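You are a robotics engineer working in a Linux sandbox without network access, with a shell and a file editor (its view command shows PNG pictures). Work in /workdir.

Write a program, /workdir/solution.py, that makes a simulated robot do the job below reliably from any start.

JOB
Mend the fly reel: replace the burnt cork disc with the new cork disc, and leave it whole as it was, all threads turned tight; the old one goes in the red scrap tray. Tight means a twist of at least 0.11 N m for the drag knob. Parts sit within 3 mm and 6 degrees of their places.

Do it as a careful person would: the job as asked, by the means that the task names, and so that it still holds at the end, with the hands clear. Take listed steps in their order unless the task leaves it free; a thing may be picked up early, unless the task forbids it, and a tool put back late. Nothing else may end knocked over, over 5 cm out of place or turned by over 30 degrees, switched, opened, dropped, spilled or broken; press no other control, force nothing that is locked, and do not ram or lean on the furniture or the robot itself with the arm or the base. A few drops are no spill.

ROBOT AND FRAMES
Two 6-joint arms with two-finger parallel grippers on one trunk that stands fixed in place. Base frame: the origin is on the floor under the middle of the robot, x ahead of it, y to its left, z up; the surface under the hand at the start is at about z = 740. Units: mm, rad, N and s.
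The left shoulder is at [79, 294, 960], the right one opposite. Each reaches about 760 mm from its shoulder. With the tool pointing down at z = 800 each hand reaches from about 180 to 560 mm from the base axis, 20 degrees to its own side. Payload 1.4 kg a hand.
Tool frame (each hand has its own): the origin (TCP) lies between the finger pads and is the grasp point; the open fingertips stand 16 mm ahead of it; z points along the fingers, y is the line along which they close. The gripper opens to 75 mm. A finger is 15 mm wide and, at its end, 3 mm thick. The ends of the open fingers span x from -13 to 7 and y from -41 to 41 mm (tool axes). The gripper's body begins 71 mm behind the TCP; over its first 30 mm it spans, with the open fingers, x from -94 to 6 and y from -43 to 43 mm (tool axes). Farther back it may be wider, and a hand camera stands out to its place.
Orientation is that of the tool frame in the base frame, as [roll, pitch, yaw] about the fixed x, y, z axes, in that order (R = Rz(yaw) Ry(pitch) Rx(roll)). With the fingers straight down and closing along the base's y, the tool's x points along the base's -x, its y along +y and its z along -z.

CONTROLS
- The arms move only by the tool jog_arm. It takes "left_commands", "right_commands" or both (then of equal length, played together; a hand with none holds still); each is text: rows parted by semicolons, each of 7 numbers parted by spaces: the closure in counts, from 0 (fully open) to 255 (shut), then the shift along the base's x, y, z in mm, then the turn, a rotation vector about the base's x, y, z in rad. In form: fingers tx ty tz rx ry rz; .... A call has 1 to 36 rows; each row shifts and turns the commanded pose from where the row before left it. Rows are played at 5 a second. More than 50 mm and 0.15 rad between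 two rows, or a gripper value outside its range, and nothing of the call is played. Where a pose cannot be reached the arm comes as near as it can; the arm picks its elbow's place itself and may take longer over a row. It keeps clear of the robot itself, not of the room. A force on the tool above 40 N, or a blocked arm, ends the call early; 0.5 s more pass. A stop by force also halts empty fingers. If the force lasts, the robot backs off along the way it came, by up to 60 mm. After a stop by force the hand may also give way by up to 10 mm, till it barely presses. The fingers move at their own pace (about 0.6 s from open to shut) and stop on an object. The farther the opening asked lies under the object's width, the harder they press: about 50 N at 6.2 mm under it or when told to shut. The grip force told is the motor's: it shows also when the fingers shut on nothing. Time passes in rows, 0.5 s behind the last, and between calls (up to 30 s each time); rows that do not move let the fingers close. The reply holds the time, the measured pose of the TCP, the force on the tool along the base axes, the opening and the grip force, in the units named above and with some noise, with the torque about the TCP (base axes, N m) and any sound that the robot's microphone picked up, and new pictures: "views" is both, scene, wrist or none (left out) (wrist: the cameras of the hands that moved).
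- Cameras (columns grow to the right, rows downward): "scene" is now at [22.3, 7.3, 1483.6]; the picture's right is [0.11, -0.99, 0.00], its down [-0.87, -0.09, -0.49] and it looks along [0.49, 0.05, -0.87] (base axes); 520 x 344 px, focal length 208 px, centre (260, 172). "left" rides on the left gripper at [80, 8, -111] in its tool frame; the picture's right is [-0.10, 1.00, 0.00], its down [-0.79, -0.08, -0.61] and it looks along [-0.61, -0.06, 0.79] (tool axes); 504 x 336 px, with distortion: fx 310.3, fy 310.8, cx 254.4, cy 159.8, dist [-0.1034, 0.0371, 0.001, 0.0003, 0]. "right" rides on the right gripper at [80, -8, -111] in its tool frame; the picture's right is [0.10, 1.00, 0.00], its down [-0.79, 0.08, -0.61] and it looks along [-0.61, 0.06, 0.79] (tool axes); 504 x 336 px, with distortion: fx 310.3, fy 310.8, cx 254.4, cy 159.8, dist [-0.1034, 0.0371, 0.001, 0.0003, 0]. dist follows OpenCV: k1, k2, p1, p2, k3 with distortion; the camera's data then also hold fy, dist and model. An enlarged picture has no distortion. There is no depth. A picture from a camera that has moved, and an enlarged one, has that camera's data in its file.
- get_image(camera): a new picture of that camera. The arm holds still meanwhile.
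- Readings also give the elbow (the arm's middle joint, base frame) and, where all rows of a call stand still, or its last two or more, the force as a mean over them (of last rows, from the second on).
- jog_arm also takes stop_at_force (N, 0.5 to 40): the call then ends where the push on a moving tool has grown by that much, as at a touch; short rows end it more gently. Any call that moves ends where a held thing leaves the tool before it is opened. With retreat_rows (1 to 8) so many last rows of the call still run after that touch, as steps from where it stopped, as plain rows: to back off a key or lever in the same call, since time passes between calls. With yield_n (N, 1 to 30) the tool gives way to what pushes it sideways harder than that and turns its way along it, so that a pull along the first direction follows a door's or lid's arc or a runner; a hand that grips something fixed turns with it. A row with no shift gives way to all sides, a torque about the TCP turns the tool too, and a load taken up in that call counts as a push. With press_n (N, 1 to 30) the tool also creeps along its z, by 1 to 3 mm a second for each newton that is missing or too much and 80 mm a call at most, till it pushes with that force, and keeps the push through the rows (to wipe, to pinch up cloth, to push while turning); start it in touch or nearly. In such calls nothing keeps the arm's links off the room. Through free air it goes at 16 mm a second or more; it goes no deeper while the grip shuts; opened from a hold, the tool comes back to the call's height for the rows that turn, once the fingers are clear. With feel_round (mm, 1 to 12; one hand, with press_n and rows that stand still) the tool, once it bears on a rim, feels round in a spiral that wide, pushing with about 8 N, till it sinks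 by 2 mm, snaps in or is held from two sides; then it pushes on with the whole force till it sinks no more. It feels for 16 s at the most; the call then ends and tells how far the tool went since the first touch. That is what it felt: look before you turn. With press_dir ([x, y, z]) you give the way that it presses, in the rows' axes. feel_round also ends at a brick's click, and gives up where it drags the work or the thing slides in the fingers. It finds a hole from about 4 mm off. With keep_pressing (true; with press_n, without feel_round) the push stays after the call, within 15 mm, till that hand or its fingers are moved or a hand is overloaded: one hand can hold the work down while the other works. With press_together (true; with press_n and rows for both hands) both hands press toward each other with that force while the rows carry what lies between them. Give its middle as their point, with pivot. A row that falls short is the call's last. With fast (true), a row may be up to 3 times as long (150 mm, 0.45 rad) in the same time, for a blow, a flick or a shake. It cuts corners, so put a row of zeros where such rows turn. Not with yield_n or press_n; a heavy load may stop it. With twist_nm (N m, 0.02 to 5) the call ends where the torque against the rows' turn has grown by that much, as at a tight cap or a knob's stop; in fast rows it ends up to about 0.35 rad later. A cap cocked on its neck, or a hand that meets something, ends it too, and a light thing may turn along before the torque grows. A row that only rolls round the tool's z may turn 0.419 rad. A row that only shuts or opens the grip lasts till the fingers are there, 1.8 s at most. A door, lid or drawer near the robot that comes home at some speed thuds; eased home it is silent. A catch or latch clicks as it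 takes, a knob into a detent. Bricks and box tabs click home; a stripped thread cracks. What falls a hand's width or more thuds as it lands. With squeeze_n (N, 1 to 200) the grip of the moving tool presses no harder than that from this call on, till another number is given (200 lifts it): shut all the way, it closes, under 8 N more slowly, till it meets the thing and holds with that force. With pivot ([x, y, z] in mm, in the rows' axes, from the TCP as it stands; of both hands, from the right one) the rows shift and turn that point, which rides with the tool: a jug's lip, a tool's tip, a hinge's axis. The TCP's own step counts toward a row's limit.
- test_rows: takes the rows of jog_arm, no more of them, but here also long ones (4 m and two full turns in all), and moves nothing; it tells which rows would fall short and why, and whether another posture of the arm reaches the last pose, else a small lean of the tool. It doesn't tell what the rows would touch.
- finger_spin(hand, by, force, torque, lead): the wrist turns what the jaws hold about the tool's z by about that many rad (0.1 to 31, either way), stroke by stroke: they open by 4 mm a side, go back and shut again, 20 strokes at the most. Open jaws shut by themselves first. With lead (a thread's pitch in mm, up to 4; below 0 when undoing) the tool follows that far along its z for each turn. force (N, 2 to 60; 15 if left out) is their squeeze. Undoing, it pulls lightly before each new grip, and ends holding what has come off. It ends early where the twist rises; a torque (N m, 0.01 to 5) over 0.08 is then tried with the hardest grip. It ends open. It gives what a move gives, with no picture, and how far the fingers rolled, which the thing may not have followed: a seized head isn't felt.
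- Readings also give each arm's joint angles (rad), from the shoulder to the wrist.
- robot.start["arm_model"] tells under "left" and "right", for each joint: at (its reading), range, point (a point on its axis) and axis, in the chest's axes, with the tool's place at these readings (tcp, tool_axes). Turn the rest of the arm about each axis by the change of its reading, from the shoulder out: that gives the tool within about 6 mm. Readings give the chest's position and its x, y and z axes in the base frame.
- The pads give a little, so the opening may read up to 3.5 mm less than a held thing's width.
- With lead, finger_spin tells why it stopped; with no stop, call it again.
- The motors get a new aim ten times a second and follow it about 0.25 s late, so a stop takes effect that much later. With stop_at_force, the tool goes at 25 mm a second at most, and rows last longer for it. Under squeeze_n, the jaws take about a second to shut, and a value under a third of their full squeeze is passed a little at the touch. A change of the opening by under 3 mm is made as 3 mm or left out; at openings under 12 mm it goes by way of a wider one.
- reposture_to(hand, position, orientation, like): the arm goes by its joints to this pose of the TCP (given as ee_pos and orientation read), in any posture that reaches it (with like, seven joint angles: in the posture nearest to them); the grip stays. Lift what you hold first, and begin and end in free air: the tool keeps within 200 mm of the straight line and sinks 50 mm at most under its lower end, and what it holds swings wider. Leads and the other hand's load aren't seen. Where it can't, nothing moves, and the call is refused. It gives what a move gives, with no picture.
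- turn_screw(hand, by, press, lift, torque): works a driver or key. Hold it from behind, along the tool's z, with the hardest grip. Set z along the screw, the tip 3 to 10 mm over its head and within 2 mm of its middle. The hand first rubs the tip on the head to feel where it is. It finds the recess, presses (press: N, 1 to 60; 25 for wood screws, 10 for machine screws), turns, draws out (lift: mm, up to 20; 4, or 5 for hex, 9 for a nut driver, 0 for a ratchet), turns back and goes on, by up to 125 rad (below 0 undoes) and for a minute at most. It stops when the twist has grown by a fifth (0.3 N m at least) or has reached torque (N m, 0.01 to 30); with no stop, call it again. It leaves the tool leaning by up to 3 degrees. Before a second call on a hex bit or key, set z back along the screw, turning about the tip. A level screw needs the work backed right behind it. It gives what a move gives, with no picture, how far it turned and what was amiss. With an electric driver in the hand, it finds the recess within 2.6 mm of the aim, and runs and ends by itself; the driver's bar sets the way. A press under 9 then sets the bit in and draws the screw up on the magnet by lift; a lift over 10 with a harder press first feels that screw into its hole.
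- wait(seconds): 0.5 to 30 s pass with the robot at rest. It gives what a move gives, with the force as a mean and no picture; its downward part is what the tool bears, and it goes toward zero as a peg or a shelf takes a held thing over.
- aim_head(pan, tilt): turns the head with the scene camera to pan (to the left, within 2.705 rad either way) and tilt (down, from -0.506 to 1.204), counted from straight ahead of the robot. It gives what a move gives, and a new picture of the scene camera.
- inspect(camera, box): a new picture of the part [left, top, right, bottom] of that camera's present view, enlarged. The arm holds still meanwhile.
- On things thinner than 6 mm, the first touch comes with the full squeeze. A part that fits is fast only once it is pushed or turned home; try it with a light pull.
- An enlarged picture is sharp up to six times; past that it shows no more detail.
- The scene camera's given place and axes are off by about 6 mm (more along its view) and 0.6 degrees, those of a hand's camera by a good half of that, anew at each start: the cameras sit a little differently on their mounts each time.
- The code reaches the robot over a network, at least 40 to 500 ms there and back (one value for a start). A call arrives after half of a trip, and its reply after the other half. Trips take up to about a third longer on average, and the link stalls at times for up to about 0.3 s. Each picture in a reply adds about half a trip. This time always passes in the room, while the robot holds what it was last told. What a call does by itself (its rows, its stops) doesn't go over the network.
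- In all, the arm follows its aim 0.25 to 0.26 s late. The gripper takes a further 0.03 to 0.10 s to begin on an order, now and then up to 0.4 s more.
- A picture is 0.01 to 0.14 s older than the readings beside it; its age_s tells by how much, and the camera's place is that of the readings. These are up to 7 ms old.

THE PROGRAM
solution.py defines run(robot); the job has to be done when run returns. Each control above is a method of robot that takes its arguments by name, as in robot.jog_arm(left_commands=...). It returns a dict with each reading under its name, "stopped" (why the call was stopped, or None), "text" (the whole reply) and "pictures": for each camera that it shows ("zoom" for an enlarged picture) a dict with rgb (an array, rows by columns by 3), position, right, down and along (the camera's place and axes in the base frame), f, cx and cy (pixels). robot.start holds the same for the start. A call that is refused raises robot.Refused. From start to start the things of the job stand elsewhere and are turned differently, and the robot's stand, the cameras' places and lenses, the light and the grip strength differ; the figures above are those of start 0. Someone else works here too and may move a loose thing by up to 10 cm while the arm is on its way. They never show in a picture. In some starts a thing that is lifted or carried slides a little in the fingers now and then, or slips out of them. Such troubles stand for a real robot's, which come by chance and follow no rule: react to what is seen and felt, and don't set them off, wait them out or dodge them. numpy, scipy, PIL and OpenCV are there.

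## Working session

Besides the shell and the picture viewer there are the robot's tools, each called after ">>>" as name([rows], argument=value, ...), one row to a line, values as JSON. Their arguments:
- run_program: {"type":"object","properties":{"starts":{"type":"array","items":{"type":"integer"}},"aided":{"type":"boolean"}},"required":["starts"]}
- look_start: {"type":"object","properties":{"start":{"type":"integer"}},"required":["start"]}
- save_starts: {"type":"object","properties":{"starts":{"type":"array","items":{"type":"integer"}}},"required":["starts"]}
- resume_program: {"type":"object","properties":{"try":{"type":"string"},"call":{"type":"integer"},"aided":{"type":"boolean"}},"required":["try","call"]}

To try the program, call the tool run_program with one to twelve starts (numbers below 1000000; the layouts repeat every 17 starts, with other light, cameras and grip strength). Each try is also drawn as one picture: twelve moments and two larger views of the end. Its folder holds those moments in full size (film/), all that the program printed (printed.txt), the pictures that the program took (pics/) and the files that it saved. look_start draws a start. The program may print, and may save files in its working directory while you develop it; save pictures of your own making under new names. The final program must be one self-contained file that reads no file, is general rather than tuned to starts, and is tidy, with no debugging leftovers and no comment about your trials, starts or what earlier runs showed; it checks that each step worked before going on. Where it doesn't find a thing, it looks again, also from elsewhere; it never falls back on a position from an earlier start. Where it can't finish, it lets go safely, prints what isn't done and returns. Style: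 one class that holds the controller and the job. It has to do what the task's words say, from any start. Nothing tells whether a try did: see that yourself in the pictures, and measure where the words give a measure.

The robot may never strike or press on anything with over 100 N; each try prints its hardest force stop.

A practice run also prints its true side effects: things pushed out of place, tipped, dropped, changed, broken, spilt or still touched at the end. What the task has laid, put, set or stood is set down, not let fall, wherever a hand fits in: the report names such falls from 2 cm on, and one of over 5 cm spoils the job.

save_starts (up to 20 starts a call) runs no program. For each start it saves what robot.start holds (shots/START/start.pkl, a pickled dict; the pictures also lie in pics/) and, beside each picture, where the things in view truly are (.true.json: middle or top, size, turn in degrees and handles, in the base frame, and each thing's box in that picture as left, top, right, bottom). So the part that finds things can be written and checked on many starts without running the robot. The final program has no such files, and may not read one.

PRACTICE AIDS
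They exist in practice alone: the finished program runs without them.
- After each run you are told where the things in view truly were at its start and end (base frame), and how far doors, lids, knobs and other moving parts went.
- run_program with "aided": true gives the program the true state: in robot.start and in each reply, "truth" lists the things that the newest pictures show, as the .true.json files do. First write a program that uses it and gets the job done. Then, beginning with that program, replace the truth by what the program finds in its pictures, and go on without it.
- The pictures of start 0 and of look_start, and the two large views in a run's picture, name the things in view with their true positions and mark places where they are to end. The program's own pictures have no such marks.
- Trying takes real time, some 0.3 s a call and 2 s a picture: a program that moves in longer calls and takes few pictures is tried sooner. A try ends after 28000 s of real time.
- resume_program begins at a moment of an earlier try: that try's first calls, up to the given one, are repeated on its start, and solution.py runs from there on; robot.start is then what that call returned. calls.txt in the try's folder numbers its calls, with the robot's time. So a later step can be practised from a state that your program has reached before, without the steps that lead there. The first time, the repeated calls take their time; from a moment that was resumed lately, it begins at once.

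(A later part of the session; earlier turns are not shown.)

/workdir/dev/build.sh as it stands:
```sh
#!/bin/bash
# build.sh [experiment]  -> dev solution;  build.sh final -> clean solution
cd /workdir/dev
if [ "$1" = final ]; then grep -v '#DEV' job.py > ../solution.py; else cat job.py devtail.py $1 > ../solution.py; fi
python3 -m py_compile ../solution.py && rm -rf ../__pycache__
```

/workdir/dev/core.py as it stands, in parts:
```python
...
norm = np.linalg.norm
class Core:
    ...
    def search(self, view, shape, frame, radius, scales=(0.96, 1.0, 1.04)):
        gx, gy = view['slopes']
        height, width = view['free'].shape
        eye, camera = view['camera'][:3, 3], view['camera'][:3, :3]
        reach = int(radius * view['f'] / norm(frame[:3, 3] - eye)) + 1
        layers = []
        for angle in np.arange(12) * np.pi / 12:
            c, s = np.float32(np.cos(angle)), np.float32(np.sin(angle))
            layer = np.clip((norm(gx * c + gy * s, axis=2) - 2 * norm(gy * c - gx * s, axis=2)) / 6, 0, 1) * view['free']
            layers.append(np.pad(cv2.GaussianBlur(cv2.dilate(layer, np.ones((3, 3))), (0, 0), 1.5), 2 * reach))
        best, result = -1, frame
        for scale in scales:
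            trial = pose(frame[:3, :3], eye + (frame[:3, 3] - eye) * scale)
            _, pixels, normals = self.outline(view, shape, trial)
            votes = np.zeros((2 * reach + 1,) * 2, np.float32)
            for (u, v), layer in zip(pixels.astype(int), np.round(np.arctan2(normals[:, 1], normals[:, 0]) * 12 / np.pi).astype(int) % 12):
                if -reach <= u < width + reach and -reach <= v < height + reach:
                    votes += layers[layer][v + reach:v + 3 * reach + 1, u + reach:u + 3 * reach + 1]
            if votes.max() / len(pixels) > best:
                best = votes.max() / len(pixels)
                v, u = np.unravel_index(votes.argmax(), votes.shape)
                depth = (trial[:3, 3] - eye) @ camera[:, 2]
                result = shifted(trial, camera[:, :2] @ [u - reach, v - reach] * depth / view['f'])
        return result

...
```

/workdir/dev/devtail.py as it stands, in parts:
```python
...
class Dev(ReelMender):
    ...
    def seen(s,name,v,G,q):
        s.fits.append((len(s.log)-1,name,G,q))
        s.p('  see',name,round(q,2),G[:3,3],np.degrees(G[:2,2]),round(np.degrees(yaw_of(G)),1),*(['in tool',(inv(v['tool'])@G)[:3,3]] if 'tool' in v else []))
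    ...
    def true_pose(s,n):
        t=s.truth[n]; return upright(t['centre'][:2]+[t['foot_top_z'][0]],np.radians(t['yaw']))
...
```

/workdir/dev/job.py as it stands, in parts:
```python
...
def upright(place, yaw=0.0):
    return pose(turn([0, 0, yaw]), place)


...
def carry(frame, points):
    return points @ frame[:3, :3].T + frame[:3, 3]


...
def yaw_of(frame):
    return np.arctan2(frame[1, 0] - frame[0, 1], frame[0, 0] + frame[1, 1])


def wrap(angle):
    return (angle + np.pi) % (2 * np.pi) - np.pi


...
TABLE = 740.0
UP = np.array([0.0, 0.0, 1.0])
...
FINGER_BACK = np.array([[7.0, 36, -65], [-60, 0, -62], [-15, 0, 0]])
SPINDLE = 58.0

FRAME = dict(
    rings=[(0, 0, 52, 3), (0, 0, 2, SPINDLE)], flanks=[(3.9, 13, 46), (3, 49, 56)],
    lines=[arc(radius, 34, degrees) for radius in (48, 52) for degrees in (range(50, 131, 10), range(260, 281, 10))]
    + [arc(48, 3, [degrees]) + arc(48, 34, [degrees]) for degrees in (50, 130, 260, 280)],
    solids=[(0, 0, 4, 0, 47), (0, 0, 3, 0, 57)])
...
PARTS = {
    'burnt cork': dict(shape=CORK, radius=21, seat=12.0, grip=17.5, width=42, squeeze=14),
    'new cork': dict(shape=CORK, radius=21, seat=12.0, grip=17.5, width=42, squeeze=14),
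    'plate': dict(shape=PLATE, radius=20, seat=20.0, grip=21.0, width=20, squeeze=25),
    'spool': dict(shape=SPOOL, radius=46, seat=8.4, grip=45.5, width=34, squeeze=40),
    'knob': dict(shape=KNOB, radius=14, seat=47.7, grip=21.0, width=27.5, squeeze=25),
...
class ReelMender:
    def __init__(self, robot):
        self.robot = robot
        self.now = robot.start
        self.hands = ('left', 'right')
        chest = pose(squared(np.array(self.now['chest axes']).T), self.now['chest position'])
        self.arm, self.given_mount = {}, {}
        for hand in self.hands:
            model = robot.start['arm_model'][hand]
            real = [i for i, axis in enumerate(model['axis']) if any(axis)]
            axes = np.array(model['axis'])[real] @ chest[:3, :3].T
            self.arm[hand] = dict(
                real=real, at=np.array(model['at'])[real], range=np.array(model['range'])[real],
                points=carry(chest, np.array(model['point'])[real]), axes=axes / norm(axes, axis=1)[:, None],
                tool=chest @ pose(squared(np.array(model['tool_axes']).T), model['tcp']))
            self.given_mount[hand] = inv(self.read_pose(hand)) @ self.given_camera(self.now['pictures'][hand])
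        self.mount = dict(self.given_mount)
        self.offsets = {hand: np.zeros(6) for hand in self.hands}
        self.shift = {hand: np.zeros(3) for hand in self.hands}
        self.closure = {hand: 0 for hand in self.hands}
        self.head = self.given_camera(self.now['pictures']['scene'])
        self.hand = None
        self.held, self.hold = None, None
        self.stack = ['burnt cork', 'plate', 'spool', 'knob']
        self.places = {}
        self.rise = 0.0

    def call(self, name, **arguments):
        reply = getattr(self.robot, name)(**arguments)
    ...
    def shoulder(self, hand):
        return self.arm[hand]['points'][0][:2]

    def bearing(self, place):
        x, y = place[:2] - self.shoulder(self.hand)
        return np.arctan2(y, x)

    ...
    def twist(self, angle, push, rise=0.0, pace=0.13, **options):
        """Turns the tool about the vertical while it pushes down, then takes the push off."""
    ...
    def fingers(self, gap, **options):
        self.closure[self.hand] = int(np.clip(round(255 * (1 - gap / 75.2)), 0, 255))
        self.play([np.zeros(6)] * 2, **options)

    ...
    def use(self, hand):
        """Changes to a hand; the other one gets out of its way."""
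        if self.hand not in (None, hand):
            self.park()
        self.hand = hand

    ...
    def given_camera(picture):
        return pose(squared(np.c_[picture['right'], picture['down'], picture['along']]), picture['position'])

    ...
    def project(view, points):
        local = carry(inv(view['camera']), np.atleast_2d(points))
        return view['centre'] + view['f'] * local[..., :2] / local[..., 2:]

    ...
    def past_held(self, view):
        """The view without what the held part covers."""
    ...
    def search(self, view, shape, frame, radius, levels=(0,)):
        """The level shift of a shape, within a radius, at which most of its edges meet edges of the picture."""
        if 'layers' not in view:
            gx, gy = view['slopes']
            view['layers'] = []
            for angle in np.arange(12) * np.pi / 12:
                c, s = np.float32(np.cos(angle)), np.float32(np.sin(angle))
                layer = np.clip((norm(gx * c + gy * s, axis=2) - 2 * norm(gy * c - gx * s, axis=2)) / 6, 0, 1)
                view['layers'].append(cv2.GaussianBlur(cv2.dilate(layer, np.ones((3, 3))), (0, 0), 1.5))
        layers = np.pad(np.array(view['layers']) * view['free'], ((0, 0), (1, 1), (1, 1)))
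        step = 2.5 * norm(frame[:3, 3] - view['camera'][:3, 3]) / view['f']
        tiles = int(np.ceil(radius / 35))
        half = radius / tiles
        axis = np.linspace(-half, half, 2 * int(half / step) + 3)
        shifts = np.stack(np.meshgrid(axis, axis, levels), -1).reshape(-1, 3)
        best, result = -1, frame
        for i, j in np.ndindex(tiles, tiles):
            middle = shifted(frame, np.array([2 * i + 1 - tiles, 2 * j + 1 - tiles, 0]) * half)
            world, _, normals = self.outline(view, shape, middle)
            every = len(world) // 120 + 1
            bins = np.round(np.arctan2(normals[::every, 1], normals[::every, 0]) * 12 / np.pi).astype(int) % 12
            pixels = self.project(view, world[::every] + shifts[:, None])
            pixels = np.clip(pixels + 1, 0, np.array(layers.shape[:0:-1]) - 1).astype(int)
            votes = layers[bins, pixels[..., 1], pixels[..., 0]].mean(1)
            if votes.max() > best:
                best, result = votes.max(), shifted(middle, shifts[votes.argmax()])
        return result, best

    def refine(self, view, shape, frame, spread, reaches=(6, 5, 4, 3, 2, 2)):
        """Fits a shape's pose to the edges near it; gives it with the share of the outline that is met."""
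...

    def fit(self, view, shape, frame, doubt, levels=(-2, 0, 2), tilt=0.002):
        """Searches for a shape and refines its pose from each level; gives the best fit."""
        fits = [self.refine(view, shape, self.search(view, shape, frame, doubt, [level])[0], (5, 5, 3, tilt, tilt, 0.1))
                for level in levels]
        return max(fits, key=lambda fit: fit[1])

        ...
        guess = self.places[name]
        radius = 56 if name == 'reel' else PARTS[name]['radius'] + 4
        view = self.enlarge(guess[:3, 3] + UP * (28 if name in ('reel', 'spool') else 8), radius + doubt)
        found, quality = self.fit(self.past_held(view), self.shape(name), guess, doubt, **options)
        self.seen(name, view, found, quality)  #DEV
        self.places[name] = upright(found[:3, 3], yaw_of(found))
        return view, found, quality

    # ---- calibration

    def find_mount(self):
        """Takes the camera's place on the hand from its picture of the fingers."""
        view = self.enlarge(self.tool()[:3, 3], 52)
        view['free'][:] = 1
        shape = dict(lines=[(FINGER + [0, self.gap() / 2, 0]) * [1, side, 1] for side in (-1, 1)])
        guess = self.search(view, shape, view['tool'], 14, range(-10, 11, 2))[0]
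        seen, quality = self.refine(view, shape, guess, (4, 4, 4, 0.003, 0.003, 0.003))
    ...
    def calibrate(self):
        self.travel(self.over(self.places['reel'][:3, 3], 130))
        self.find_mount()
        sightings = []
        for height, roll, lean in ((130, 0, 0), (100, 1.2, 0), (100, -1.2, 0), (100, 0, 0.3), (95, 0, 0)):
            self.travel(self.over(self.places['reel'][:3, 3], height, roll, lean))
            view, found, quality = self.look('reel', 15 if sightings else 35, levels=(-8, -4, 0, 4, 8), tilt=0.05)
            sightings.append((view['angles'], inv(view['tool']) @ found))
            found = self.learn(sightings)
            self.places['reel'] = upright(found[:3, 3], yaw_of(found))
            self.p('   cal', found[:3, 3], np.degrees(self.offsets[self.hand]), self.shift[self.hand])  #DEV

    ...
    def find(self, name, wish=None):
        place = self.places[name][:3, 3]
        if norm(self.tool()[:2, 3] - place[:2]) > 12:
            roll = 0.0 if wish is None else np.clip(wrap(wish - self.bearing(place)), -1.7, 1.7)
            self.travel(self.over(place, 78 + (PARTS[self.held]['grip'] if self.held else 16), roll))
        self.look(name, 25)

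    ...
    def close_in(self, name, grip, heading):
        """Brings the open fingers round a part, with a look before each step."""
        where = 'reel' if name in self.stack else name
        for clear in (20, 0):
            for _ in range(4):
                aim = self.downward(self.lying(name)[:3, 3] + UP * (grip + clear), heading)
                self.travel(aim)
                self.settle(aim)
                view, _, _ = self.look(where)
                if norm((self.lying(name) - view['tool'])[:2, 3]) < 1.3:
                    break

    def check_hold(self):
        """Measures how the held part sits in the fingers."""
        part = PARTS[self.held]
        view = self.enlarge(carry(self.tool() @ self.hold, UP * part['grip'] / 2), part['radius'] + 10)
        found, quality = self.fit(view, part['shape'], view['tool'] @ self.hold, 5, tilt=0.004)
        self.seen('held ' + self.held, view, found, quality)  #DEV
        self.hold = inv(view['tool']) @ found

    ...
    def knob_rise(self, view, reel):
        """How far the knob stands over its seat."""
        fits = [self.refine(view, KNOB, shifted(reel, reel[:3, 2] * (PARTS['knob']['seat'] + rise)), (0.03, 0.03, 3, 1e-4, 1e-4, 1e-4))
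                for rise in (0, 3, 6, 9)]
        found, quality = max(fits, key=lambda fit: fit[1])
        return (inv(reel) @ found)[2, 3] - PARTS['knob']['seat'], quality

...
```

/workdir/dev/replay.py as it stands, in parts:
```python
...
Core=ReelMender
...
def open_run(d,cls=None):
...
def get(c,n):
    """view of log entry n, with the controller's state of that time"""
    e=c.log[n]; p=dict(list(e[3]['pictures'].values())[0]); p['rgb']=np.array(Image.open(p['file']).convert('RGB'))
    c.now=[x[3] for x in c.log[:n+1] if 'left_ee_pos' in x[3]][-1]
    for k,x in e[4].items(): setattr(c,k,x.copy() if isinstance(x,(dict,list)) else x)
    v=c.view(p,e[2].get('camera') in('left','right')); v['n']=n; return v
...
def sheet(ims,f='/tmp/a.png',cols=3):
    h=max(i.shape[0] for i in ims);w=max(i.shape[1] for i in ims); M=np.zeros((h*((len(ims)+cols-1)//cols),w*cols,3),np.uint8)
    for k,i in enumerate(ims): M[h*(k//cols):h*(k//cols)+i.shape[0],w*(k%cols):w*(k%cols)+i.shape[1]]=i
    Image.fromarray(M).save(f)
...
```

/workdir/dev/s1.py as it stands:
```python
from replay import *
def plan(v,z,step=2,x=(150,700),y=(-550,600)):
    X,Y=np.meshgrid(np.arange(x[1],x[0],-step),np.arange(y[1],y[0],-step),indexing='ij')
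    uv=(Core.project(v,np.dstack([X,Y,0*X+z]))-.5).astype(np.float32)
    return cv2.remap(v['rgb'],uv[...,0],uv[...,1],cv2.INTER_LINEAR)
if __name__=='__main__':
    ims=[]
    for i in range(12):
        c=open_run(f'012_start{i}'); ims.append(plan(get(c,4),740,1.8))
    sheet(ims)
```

View /tmp/a.png

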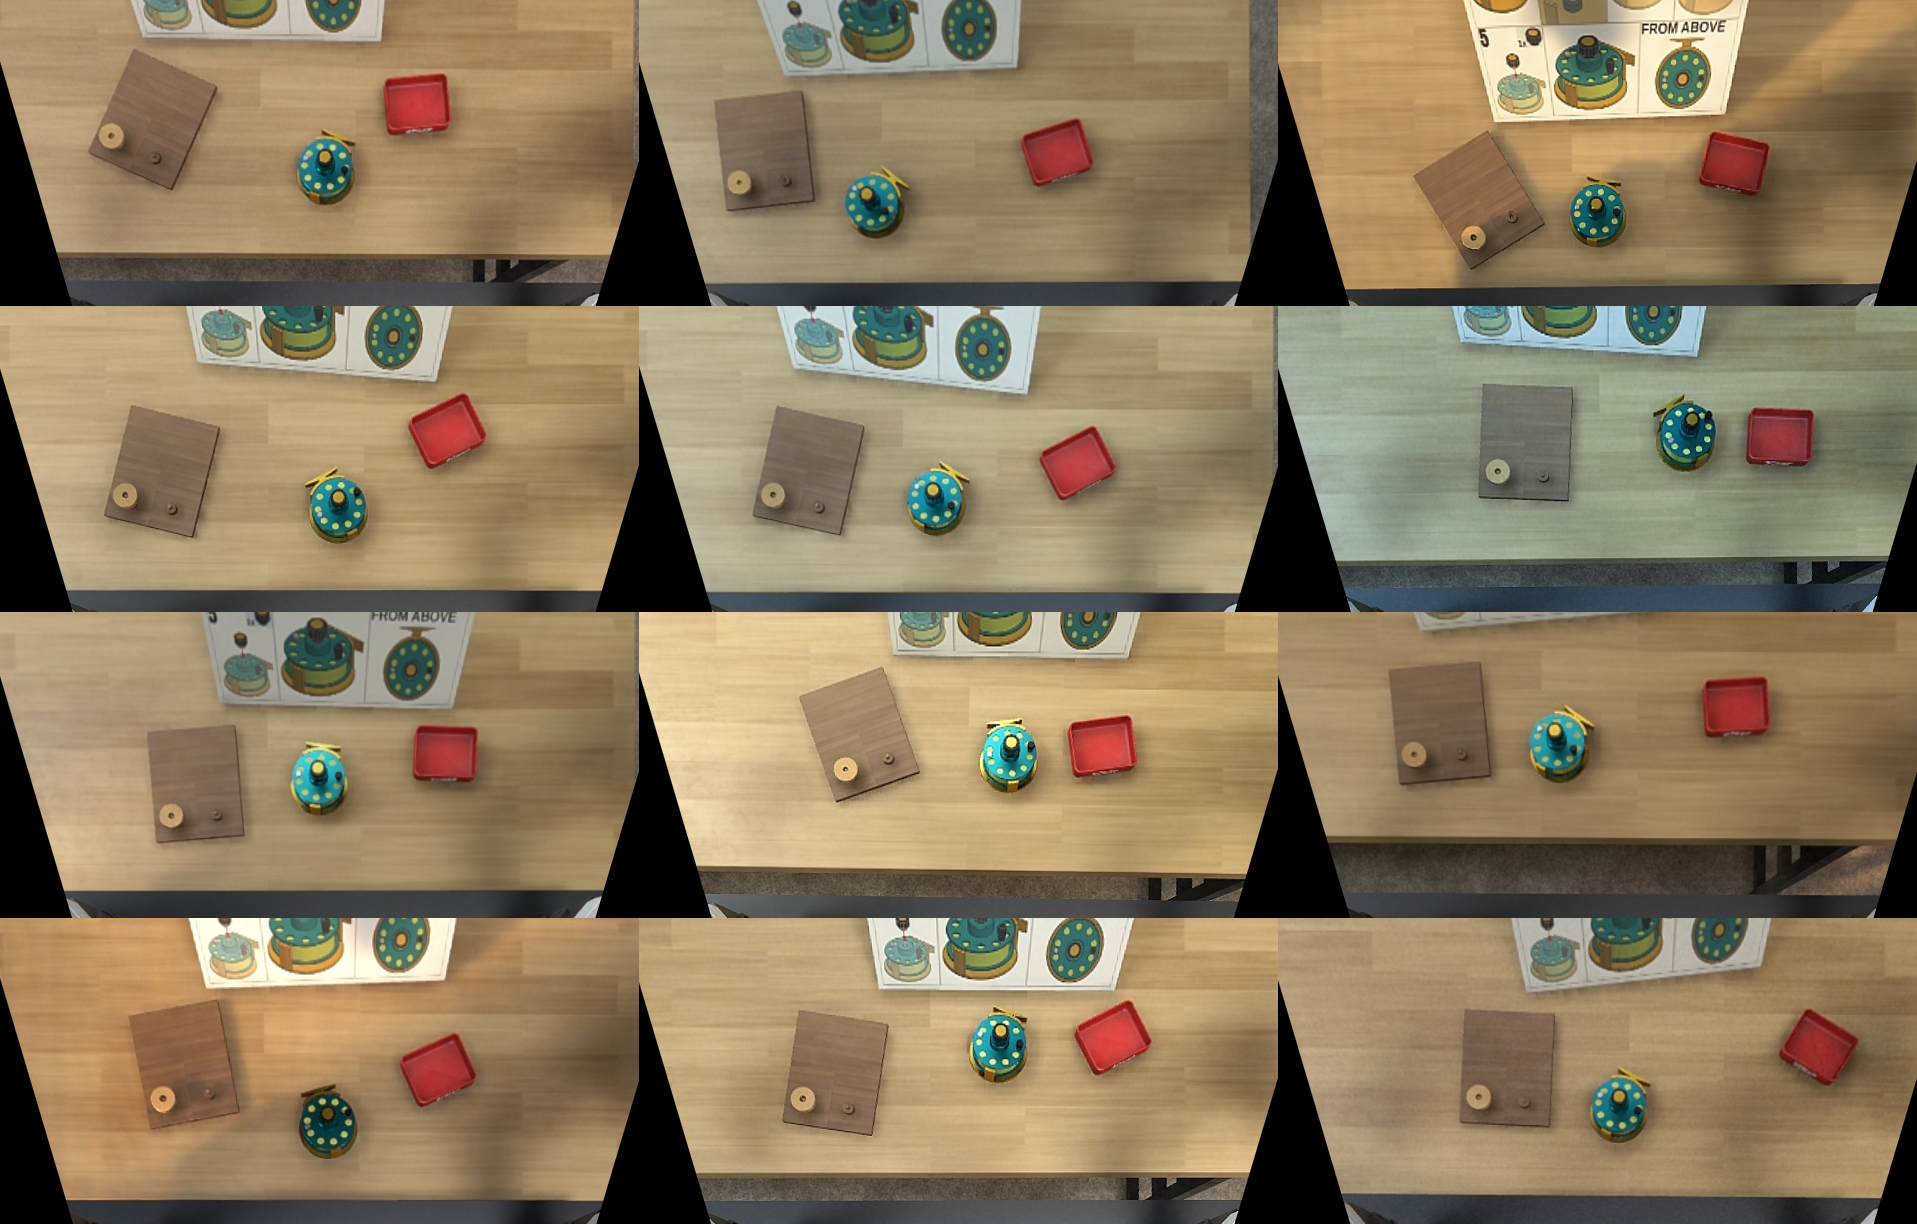

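```bash
cd /workdir/dev; cat > s2.py <<'EOF'
from replay import *
import time
from s1 import plan
def room(v):
    step=2.5
    X,Y=np.meshgrid(np.arange(120,720,step),np.arange(-620,620,step),indexing='ij')
    uv=(Core.project(v,np.dstack([X,Y,0*X+TABLE]))-.5).astype(np.float32)
    im=cv2.remap(cv2.GaussianBlur(v['rgb'],(0,0),.8),uv[...,0],uv[...,1],cv2.INTER_LINEAR)
    L=np.log(im.astype(np.float32)+15)
    k=np.ones((3,3),np.uint8)
    e=norm(cv2.dilate(L,k)-cv2.erode(L,k),axis=2)
    return im,e
ims=[]
for i in range(12):
    c=open_run(f'012_start{i}'); v=get(c,4); im,e=room(v)
    n,lab,st,_=cv2.connectedComponentsWithStats(cv2.erode(((e<.22)&(im.max(2)>0)).astype(np.uint8),np.ones((3,3))),connectivity=4)
    t=lab==1+st[1:,4].argmax()
    o=im.copy(); o[~t]=o[~t]//2+np.array([0,0,120],np.uint8); o[e>.22]=(255,0,255); o[(e>.15)&(e<=.22)]=(255,255,255); ims.append(cv2.resize(o[::-1,::-1],None,fx=1.25,fy=1.25,interpolation=cv2.INTER_NEAREST))
sheet(ims)
EOF
python3 s2.py
```

```text
(no output)
```

View /tmp/a.png

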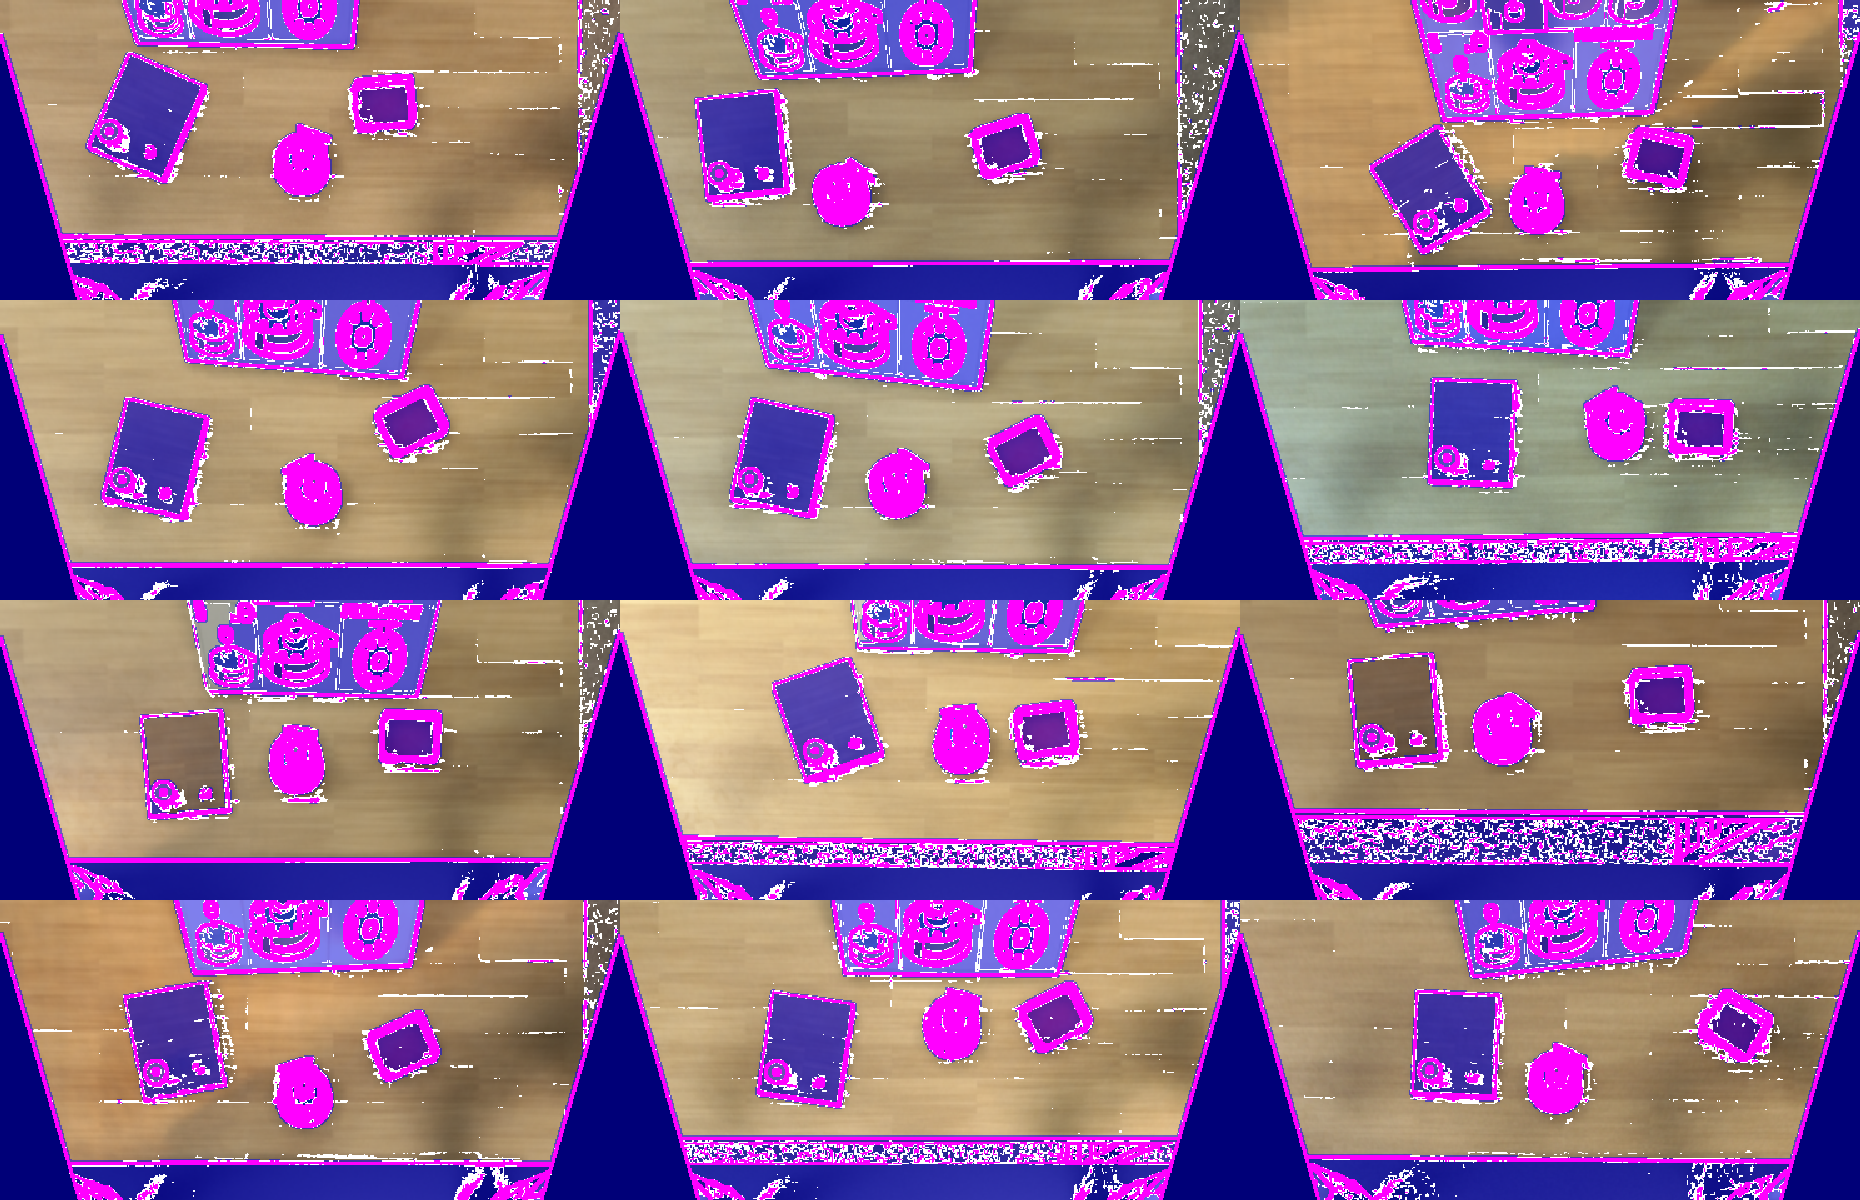

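```bash
cd /workdir/dev; python3 - <<'EOF'
s=open('job.py').read()
a=s.index('    def fit(self, view'); b=s.index('    # ---- calibration')
s=s[:a]+'''    def handle_side(self, view, frame, seat):
        """Of the ten turns at which the spool's holes look alike, the one that has the black handle in its place."""
        patch = np.array([(35.1 + x, y, seat + 44.3) for x in (-2.5, 0, 2.5) for y in (-2.5, 0, 2.5)])
        turns, shades = [frame @ upright((0, 0, 0), angle) for angle in np.arange(10) * np.pi / 5], []
        for turned in turns:
            u, v = np.clip(self.project(view, carry(turned, patch)), 0, np.array(view['free'].shape[::-1]) - 1).astype(int).T
            red, green, _ = np.median(view['rgb'][v, u], axis=0)
            shades.append(green + 2 * abs(green - red) if view['free'][v, u].mean() > 0.7 else np.inf)
        return turns[np.argmin(shades)] if np.isfinite(shades[0]) else frame

    def shape(self, name):
        """The shape of a thing; that of the reel holds what is on its spindle."""
        if name != 'reel':
            return TRAY if name == 'tray' else PARTS[name]['shape']
        whole = dict(rings=FRAME['rings'][:1], solids=[]) if 'spool' in self.stack else dict(FRAME)
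        for part in self.stack:
            shape, seat = PARTS[part]['shape'], PARTS[part]['seat']
            whole['solids'] = whole['solids'] + [(x, y, r, low + seat, high + seat) for x, y, r, low, high in shape['solids']]
            if part == 'spool' or 'spool' not in self.stack:
                whole['rings'] = whole['rings'] + [(x, y, r, z + seat) for x, y, r, z in shape['rings']]
        return whole

    def shows_spool(self, name):
        return name == 'spool' or name == 'reel' and 'spool' in self.stack

    def turns(self, name):
        """The turns that have to be tried for a thing that may stand any way round."""
        if self.shows_spool(name):
            return np.radians([0, 9, -9, 18])
        return np.radians({'reel': range(0, 360, 9), 'tray': range(0, 180, 10)}.get(name, [0]))

    def fit(self, view, name, frame, doubt, levels=(-2, 0, 2), tilt=0.002, turned=False):
        """Searches for a thing round a pose and refines the best places; gives its pose and the fit's quality."""
        shape = self.shape(name)
        if turned:
            trials = [self.search(view, shape, frame @ upright((0, 0, 0), angle), doubt) for angle in self.turns(name)]
            frame, doubt = max(trials, key=lambda trial: trial[1])[0], min(doubt, 12)
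        spread = (5, 5, 3, tilt, tilt, 0.1)
        fits = [self.refine(view, shape, self.search(view, shape, frame, doubt, [level])[0], spread) for level in levels]
        found, quality = max(fits, key=lambda fit: fit[1])
        if self.shows_spool(name):
            found = self.handle_side(view, found, PARTS['spool']['seat'] * (name == 'reel'))
            found, quality = self.refine(view, shape, found, spread, (3, 2, 2))
        return found, quality

    def look(self, name, doubt=5.0, **options):
        """Looks for a thing near its last known place with the hand's camera; gives the view with its pose, or None."""
        guess = self.places[name]
        radius = PARTS[name]['radius'] + 4 if name in PARTS else 56 if name == 'reel' else 70
        view = self.past_held(self.enlarge(guess[:3, 3] + UP * (28 if name in ('reel', 'spool') else 8), radius + doubt))
        found, quality = self.fit(view, name, guess, doubt, **options)
        if quality < SURE + 0.1 and len(self.turns(name)) > 1:
            found, quality = max((found, quality), self.fit(view, name, guess, doubt, turned=True, **options), key=lambda fit: fit[1])
        self.seen(name, view, found, quality)  #DEV
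        if quality < SURE:
            return None
        self.places[name] = upright(found[:3, 3], yaw_of(found))
        return dict(view, found=found)

    def watch(self, name):
        """As look, for a thing that has to be there."""
        view = self.look(name)
        if view is None:
            raise RuntimeError(f'the {name} is no longer where it was')
        return view

    # ---- the table as the head sees it

    def survey(self):
        """Takes a picture of the table and maps how much free room there is round each place."""
        if self.held is None:
            self.park()
        self.head = self.given_camera(self.call('aim_head', pan=0, tilt=1.1)['pictures']['scene'])
        view = self.enlarge(np.array([400, 0, TABLE]), 380, scene=True)
        pixels = (self.project(view, GRID) - 0.5).astype(np.float32)
        plan = cv2.remap(cv2.GaussianBlur(view['rgb'], (0, 0), 0.8), pixels[..., 0], pixels[..., 1], cv2.INTER_LINEAR)
        tones = np.log(plan + 15.0) @ np.array([[0.45, 0.45, 0.45], [1.6, -1.6, 0], [0, -1.6, 1.6]]).T
        steps = norm(cv2.morphologyEx(tones, cv2.MORPH_GRADIENT, np.ones((3, 3))), axis=2)
        even = ((steps < 0.22) & (plan.max(2) > 0)).astype(np.uint8)
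        _, labels, sizes, _ = cv2.connectedComponentsWithStats(cv2.erode(even, np.ones((7, 7))), connectivity=4)
        table = cv2.dilate((labels == 1 + sizes[1:, cv2.CC_STAT_AREA].argmax()).astype(np.uint8), np.ones((7, 7)))
        _, labels, sizes, _ = cv2.connectedComponentsWithStats(1 - cv2.morphologyEx(table, cv2.MORPH_CLOSE, np.ones((2, 2))))
        table = (labels == 0) | (sizes[labels, cv2.CC_STAT_AREA] < 25)
        self.room = CELL * cv2.distanceTransform(np.pad(table.astype(np.uint8), 1), cv2.DIST_L2, 5)[1:-1, 1:-1]
        return view

    def spot(self, name, view, level=0.0):
        """Finds a thing anywhere on the table: the likeliest places of the head's picture are enlarged and fitted."""
        shape, trials = self.shape(name), []
        if name == 'reel' and not self.shows_spool(name):
            shape, turns = dict(rings=shape['rings'], solids=shape['solids']), [0]
        else:
            turns = self.turns(name)
        for i in range(14, GRID.shape[0], 28):
            for j in range(14, GRID.shape[1], 28):
                if self.room[i, j] < 45:
                    trials += [self.search(view, shape, upright(GRID[i, j] + UP * level, angle), 14 * CELL) for angle in turns]
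        tried, fits = [], []
        for frame, votes in sorted(trials, key=lambda trial: -trial[1]):
            if all(norm(frame[:3, 3] - place) > 40 for place in tried):
                tried.append(frame[:3, 3])
                close = self.enlarge(frame[:3, 3] + UP * 15, 90, scene=True)
                fits.append(self.fit(close, name, frame, 12, (0,), turned=True))
                self.seen(f'scene {name} {votes:.2f}', close, *fits[-1])  #DEV
            if len(tried) == 4:
                break
        found, quality = max(fits, key=lambda fit: fit[1])
        if quality < SURE:
            return False
        self.places[name] = upright(np.r_[found[:2, 3], TABLE + level], yaw_of(found))
        return True

    def free_place(self, name, hands):
        """A free place for a part, near the reel and within reach of these hands."""
        room = self.room
        for other, frame in self.places.items():
            if other != name and other not in self.stack:
                radius = PARTS[other]['radius'] if other in PARTS else 60
                room = np.minimum(room, norm(GRID[..., :2] - frame[:2, 3], axis=2) - radius)
        need = max(45, PARTS[name]['radius'] + 12)
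        cost = norm(GRID - self.places['reel'][:3, 3], axis=2) + 1.5 * np.clip(need + 20 - room, 0, None) + 20 * np.clip(need - room, 0, None)
        for hand in hands:
            away = norm(GRID[..., :2] - self.shoulder(hand), axis=2)
            cost += 1.5 * np.clip(away - 455, 0, None) + 20 * np.clip(away - 505, 0, None) + 20 * np.clip(230 - away, 0, None)
        return GRID.reshape(-1, 3)[cost.argmin()]

'''+s[b:]
s=s.replace('''
# seat:''','''TRAY = dict(lines=[line for a, b in ((55, 45), (52.4, 42.3)) for side in (-1, 1)
                   for line in ([(10 - a, side * b, 22), (a - 10, side * b, 22)], [(side * a, 10 - b, 22), (side * a, b - 10, 22)])])

# seat:''')
s=s.replace('SPINDLE = 58.0\n','''SPINDLE = 58.0
SURE = 0.55
CELL = 2.5
GRID = np.stack(np.meshgrid(np.arange(120, 680, CELL), np.arange(-595, 595, CELL), TABLE, indexing='ij'), -1)[:, :, 0]
''')
s=s.replace("        self.rise = 0.0\n","        self.rise = 0.0\n        self.room = None\n")
s=s.replace('''        layers = np.pad(np.array(view['layers']) * view['free'], ((0, 0), (1, 1), (1, 1)))
''','''        layers = view['layers']
''').replace('''            view['layers'] = []
''','''            layers = []
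''').replace('''                view['layers'].append(cv2.GaussianBlur(cv2.dilate(layer, np.ones((3, 3))), (0, 0), 1.5))
''','''                layers.append(np.pad(cv2.GaussianBlur(cv2.dilate(layer, np.ones((3, 3))), (0, 0), 1.5) * view['free'], 1))
            view['layers'] = np.array(layers)
''')
open('job.py','w').write(s)
EOF
cat > s3.py <<'EOF'
from replay import *
import time
class Off(ReelMender):
    def park(s): pass
    def call(s,*a,**k): return {'pictures':s.log[3][3]['pictures']}
    def enlarge(s,place,radius,scene=False):
        if radius>300: return s.V[4]
        best=min((8,9,10),key=lambda n:norm(s.project(s.V[n],place)[0]-[260,172])); 
        if norm(s.project(s.V[best],place)[0]-[260,172])>100: best=5 if place[1]>0 else 6
        return s.V[best]
ims=[]
for i in range(12):
    c=open_run(f'012_start{i}',Off); c.V={n:get(c,m) for n,m in((4,4),(5,5),(6,6),(8,7),(9,8),(10,9))}; v=c.survey()
    for name,t,l in(('reel','reel spool',0),('new cork','new cork disc',16),('tray','scrap tray',0)):
        L=[]; c.seen=lambda n,v,G,q:L.append(f'{n.split()[-1]}/{q:.2f}'); t0=time.time(); ok=c.spot(name,v,l); T=c.truth[t]; P=c.places.get(name,np.eye(4))
        print(i,name,ok,L,P[:2,3]-T['centre'][:2],round(np.degrees(wrap(yaw_of(P)-np.radians(T['yaw'])))),round(time.time()-t0,1))
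    pixels=(c.project(v,GRID)-.5).astype(np.float32); o=cv2.remap(v['rgb'],pixels[...,0],pixels[...,1],1); o[c.room==0]=o[c.room==0]//2+np.array([0,0,120],np.uint8)
    w=min(c.hands,key=lambda h:norm(c.shoulder(h)-c.places['reel'][:2,3]))
    for n,hs in(('burnt cork',c.hands),('knob',[w]),('spool',[w]),('plate',[w])):
        p=c.free_place(n,hs); c.stack.remove(n); c.places[n]=upright(p); cv2.circle(o,(int((p[1]+595)/CELL),int((p[0]-120)/CELL)),int(PARTS[n]['radius']/CELL),(255,0,255) if n[0]!='b' else(255,255,255),1)
    ims.append(cv2.resize(o[::-1,::-1],None,fx=1.1,fy=1.1))
sheet(ims)
EOF
python3 s3.py
```

```text
0 reel True ['0.80/0.96', '0.66/0.47', '0.51/0.28', '0.50/0.42'] [ 2.1  10.68] 0 1.0
0 new cork True ['0.81/0.91', '0.74/0.62', '0.73/0.38', '0.72/0.19'] [ 6.98 13.77] 114 0.2
0 tray True ['0.97/0.99', '0.80/0.62', '0.73/0.59', '0.72/0.27'] [ 2.2 11.1] 179 1.3
1 reel True ['0.79/0.88', '0.66/0.37', '0.62/0.32', '0.50/0.29'] [ 3.25 -3.63] 0 1.0
1 new cork True ['0.77/0.41', '0.76/0.75', '0.76/0.31', '0.69/0.28'] [-0.76 -7.35] 84 0.1
1 tray True ['0.98/0.99', '0.80/0.49', '0.73/0.50', '0.71/0.41'] [ 3.25 -3.62] -179 1.5
2 reel True ['0.81/0.95', '0.70/0.38', '0.63/0.31', '0.56/0.23'] [-2.94  2.68] 0 1.0
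2 new cork True ['0.86/0.78', '0.79/0.36', '0.77/0.39', '0.76/0.34'] [-7.16 -1.88] 59 0.1
2 tray True ['0.98/0.82', '0.85/0.57', '0.82/0.64', '0.80/0.58'] [-2.33  5.19] -180 1.4
3 reel True ['0.83/0.95', '0.67/0.47', '0.63/0.63', '0.53/0.28'] [-4.2 -3.8] 0 1.1
3 new cork True ['0.89/0.86', '0.82/0.48', '0.79/0.40', '0.67/0.35'] [0.89 1.14] 104 0.2
3 tray True ['0.98/0.65', '0.84/0.69', '0.78/0.27', '0.75/0.53'] [156.96 378.7 ] 152 1.5
4 reel True ['0.81/0.91', '0.69/0.30', '0.64/0.27', '0.51/0.24'] [-5.27  5.67] 0 1.1
4 new cork True ['0.87/0.84', '0.79/0.44', '0.73/0.40', '0.70/0.32'] [-2.96  7.33] 102 0.2
4 tray True ['0.98/1.00', '0.78/0.53', '0.75/0.71', '0.72/0.30'] [-5.09  5.89] -180 1.5
5 reel True ['0.79/0.89', '0.66/0.50', '0.56/0.39', '0.53/0.00'] [6.01 2.28] -1 1.0
5 new cork True ['0.86/0.83', '0.77/0.44', '0.77/0.42', '0.73/0.40'] [4.89 2.77] 93 0.1
5 tray True ['0.99/0.97', '0.85/0.73', '0.81/0.34', '0.73/0.62'] [8.95 1.55] -180 1.5
6 reel True ['0.80/0.89', '0.66/0.30', '0.61/0.23', '0.51/0.20'] [9.57 1.12] 0 1.1
6 new cork True ['0.88/0.83', '0.77/0.38', '0.77/0.33', '0.74/0.43'] [ 7.68 -1.45] 85 0.1
6 tray True ['0.98/0.89', '0.82/0.48', '0.79/0.56', '0.76/0.35'] [0.87 6.46] 180 1.5
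7 reel True ['0.76/0.82', '0.65/0.51', '0.56/0.34', '0.52/0.30'] [ -6.42 -11.21] 0 1.0
7 new cork True ['0.82/0.89', '0.80/0.30', '0.77/0.40', '0.71/0.32'] [  0.8 -11.2] 70 0.1
7 tray True ['0.99/0.99', '0.89/0.75', '0.81/0.34', '0.77/0.59'] [ -6.32 -11.8 ] 180 1.3
8 reel True ['0.78/0.86', '0.42/0.22', '0.41/0.30', '0.41/0.26'] [1.08 5.2 ] 0 1.1
8 new cork True ['0.84/0.83', '0.72/0.24', '0.68/0.34', '0.67/0.24'] [ 8.44 11.27] 84 0.2
8 tray False ['0.99/0.53', '0.73/0.29', '0.72/0.38', '0.71/0.35'] [-514.  221.] 86 1.5
9 reel True ['0.83/0.94', '0.66/0.40', '0.63/0.37', '0.51/0.32'] [1.12 3.88] 0 1.0
9 new cork True ['0.88/0.97', '0.80/0.50', '0.76/0.52', '0.70/0.27'] [5.05 7.82] 79 0.1
9 tray True ['0.97/0.98', '0.85/0.58', '0.76/0.46', '0.75/0.30'] [1.72 4.09] 179 1.4
10 reel True ['0.81/0.88', '0.66/0.35', '0.63/0.33', '0.54/0.30'] [0.61 6.71] 1 1.0
10 new cork True ['0.89/0.95', '0.77/0.42', '0.75/0.35', '0.72/0.24'] [3.1  7.56] 99 0.2
10 tray True ['0.99/0.99', '0.90/0.49', '0.79/0.37', '0.77/0.48'] [3.8  6.01] -180 1.4
11 reel True ['0.78/0.93', '0.62/0.31', '0.61/0.59', '0.50/0.29'] [8.68 0.05] 0 1.0
11 new cork True ['0.86/0.79', '0.76/0.24', '0.71/0.32', '0.68/0.40'] [12.2   1.05] 92 0.1
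11 tray True ['0.97/1.00', '0.88/0.61', '0.79/0.50', '0.73/0.33'] [ 7.02 -0.84] 180 1.4
```

View /tmp/a.png

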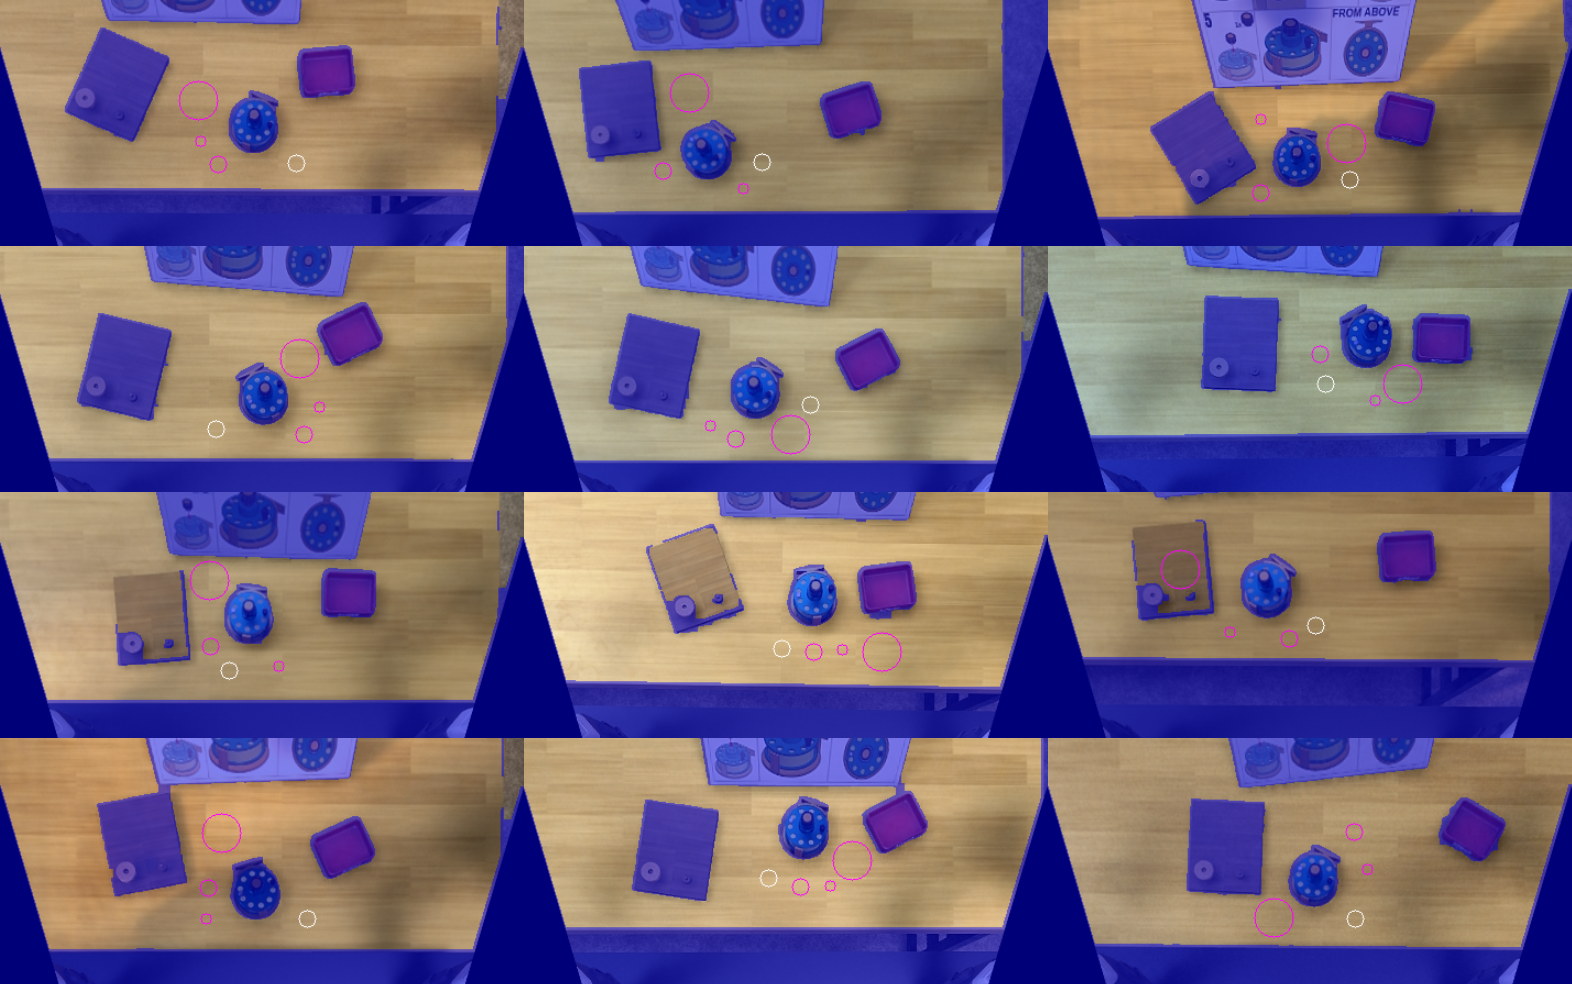

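```bash
cd /workdir/dev; cat > e11.py <<'EOF'
def experiment(d):
    for h in d.hands: d.hand=h; d.park()
    d.hand=None
    d.places['reel']=d.true_pose('reel spool'); d.places['reel'][2,3]=TABLE
    d.use('left'); d.calibrate(); d.fingers(38); d.find('reel'); 
    def rel():
        v=d.look('reel'); T=d.truth; d.p('   REL knob-frame',round(np.degrees(wrap(np.radians(T['drag knob']['yaw']-T['reel frame']['yaw'])))),'frame',T['reel frame']['yaw'],'spool',T['reel spool']['yaw'],np.round(d.knob_rise(v,v['found']),2) if v else '')
    def go(push,angle,n):
        d.p('PUSH',push); b=d.bearing(d.places['reel'][:3,3]); d.close_in('knob',20.5,b-angle*n/2); d.fingers(0,squeeze_n=200); rel()
        for k in range(n): d.twist(angle,push,pace=.04); rel()
        d.fingers(38)
    go(15,.25,8); go(8,-.25,10); go(14,-.25,4); go(20,-.25,4); go(28,-.25,5); go(28,.25,6)
EOF
python3 - <<'EOF'
s=open('/workdir/dev/job.py').read()
s=s.replace("view, _, _ = self.look(where)","view = self.watch(where)").replace("""            view, found, quality = self.look('reel', 15 if sightings else 35, levels=(-8, -4, 0, 4, 8), tilt=0.05)
""","""            view = self.look('reel', 15 if sightings else 35, levels=(-8, -4, 0, 4, 8), tilt=0.05)
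            found = view['found']
""").replace("self.fit(view, part['shape'], view","self.fit(view, self.held, view")
open('/workdir/dev/job.py','w').write(s)
EOF
./build.sh e11.py
```

```text
(no output)
```

>>> run_program(starts=[4], aided=true)

```text
start 4: the program ran to its end; ended at 362 s after 251 calls; force stops 0; side effects: none; picture: runs/013_start4/film.png
truly, at the start (base frame, mm): reel frame middle [349.0, 56.0, 769.0], turned -122.0 degrees; new cork disc middle [354.0, 342.0, 760.0], turned -102.0 degrees; reel spool middle [344.0, 60.0, 771.0], turned -122.0 degrees; drag knob middle [344.0, 60.0, 797.0], turned -122.0 degrees; red scrap tray top [416.0, -191.0, 744.0], turned 117.0 degrees; reel service board middle [406.0, 288.0, 750.0], turned -102.0 degrees; scrap tray middle [416.0, -191.0, 751.0], turned -63.0 degrees; leaflet middle [662.0, 95.0, 873.0], turned -96.0 degrees
truly, at the end (base frame, mm): reel frame middle [329.0, 97.0, 769.0], turned 77.0 degrees; new cork disc middle [354.0, 342.0, 760.0], turned -102.0 degrees; reel spool middle [335.0, 96.0, 771.0], turned 76.0 degrees; drag knob middle [335.0, 96.0, 797.0], turned 110.0 degrees; red scrap tray top [416.0, -191.0, 744.0], turned 117.0 degrees; reel service board middle [406.0, 288.0, 750.0], turned -102.0 degrees; scrap tray middle [416.0, -191.0, 751.0], turned -63.0 degrees; leaflet middle [662.0, 95.0, 873.0], turned -96.0 degrees
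```

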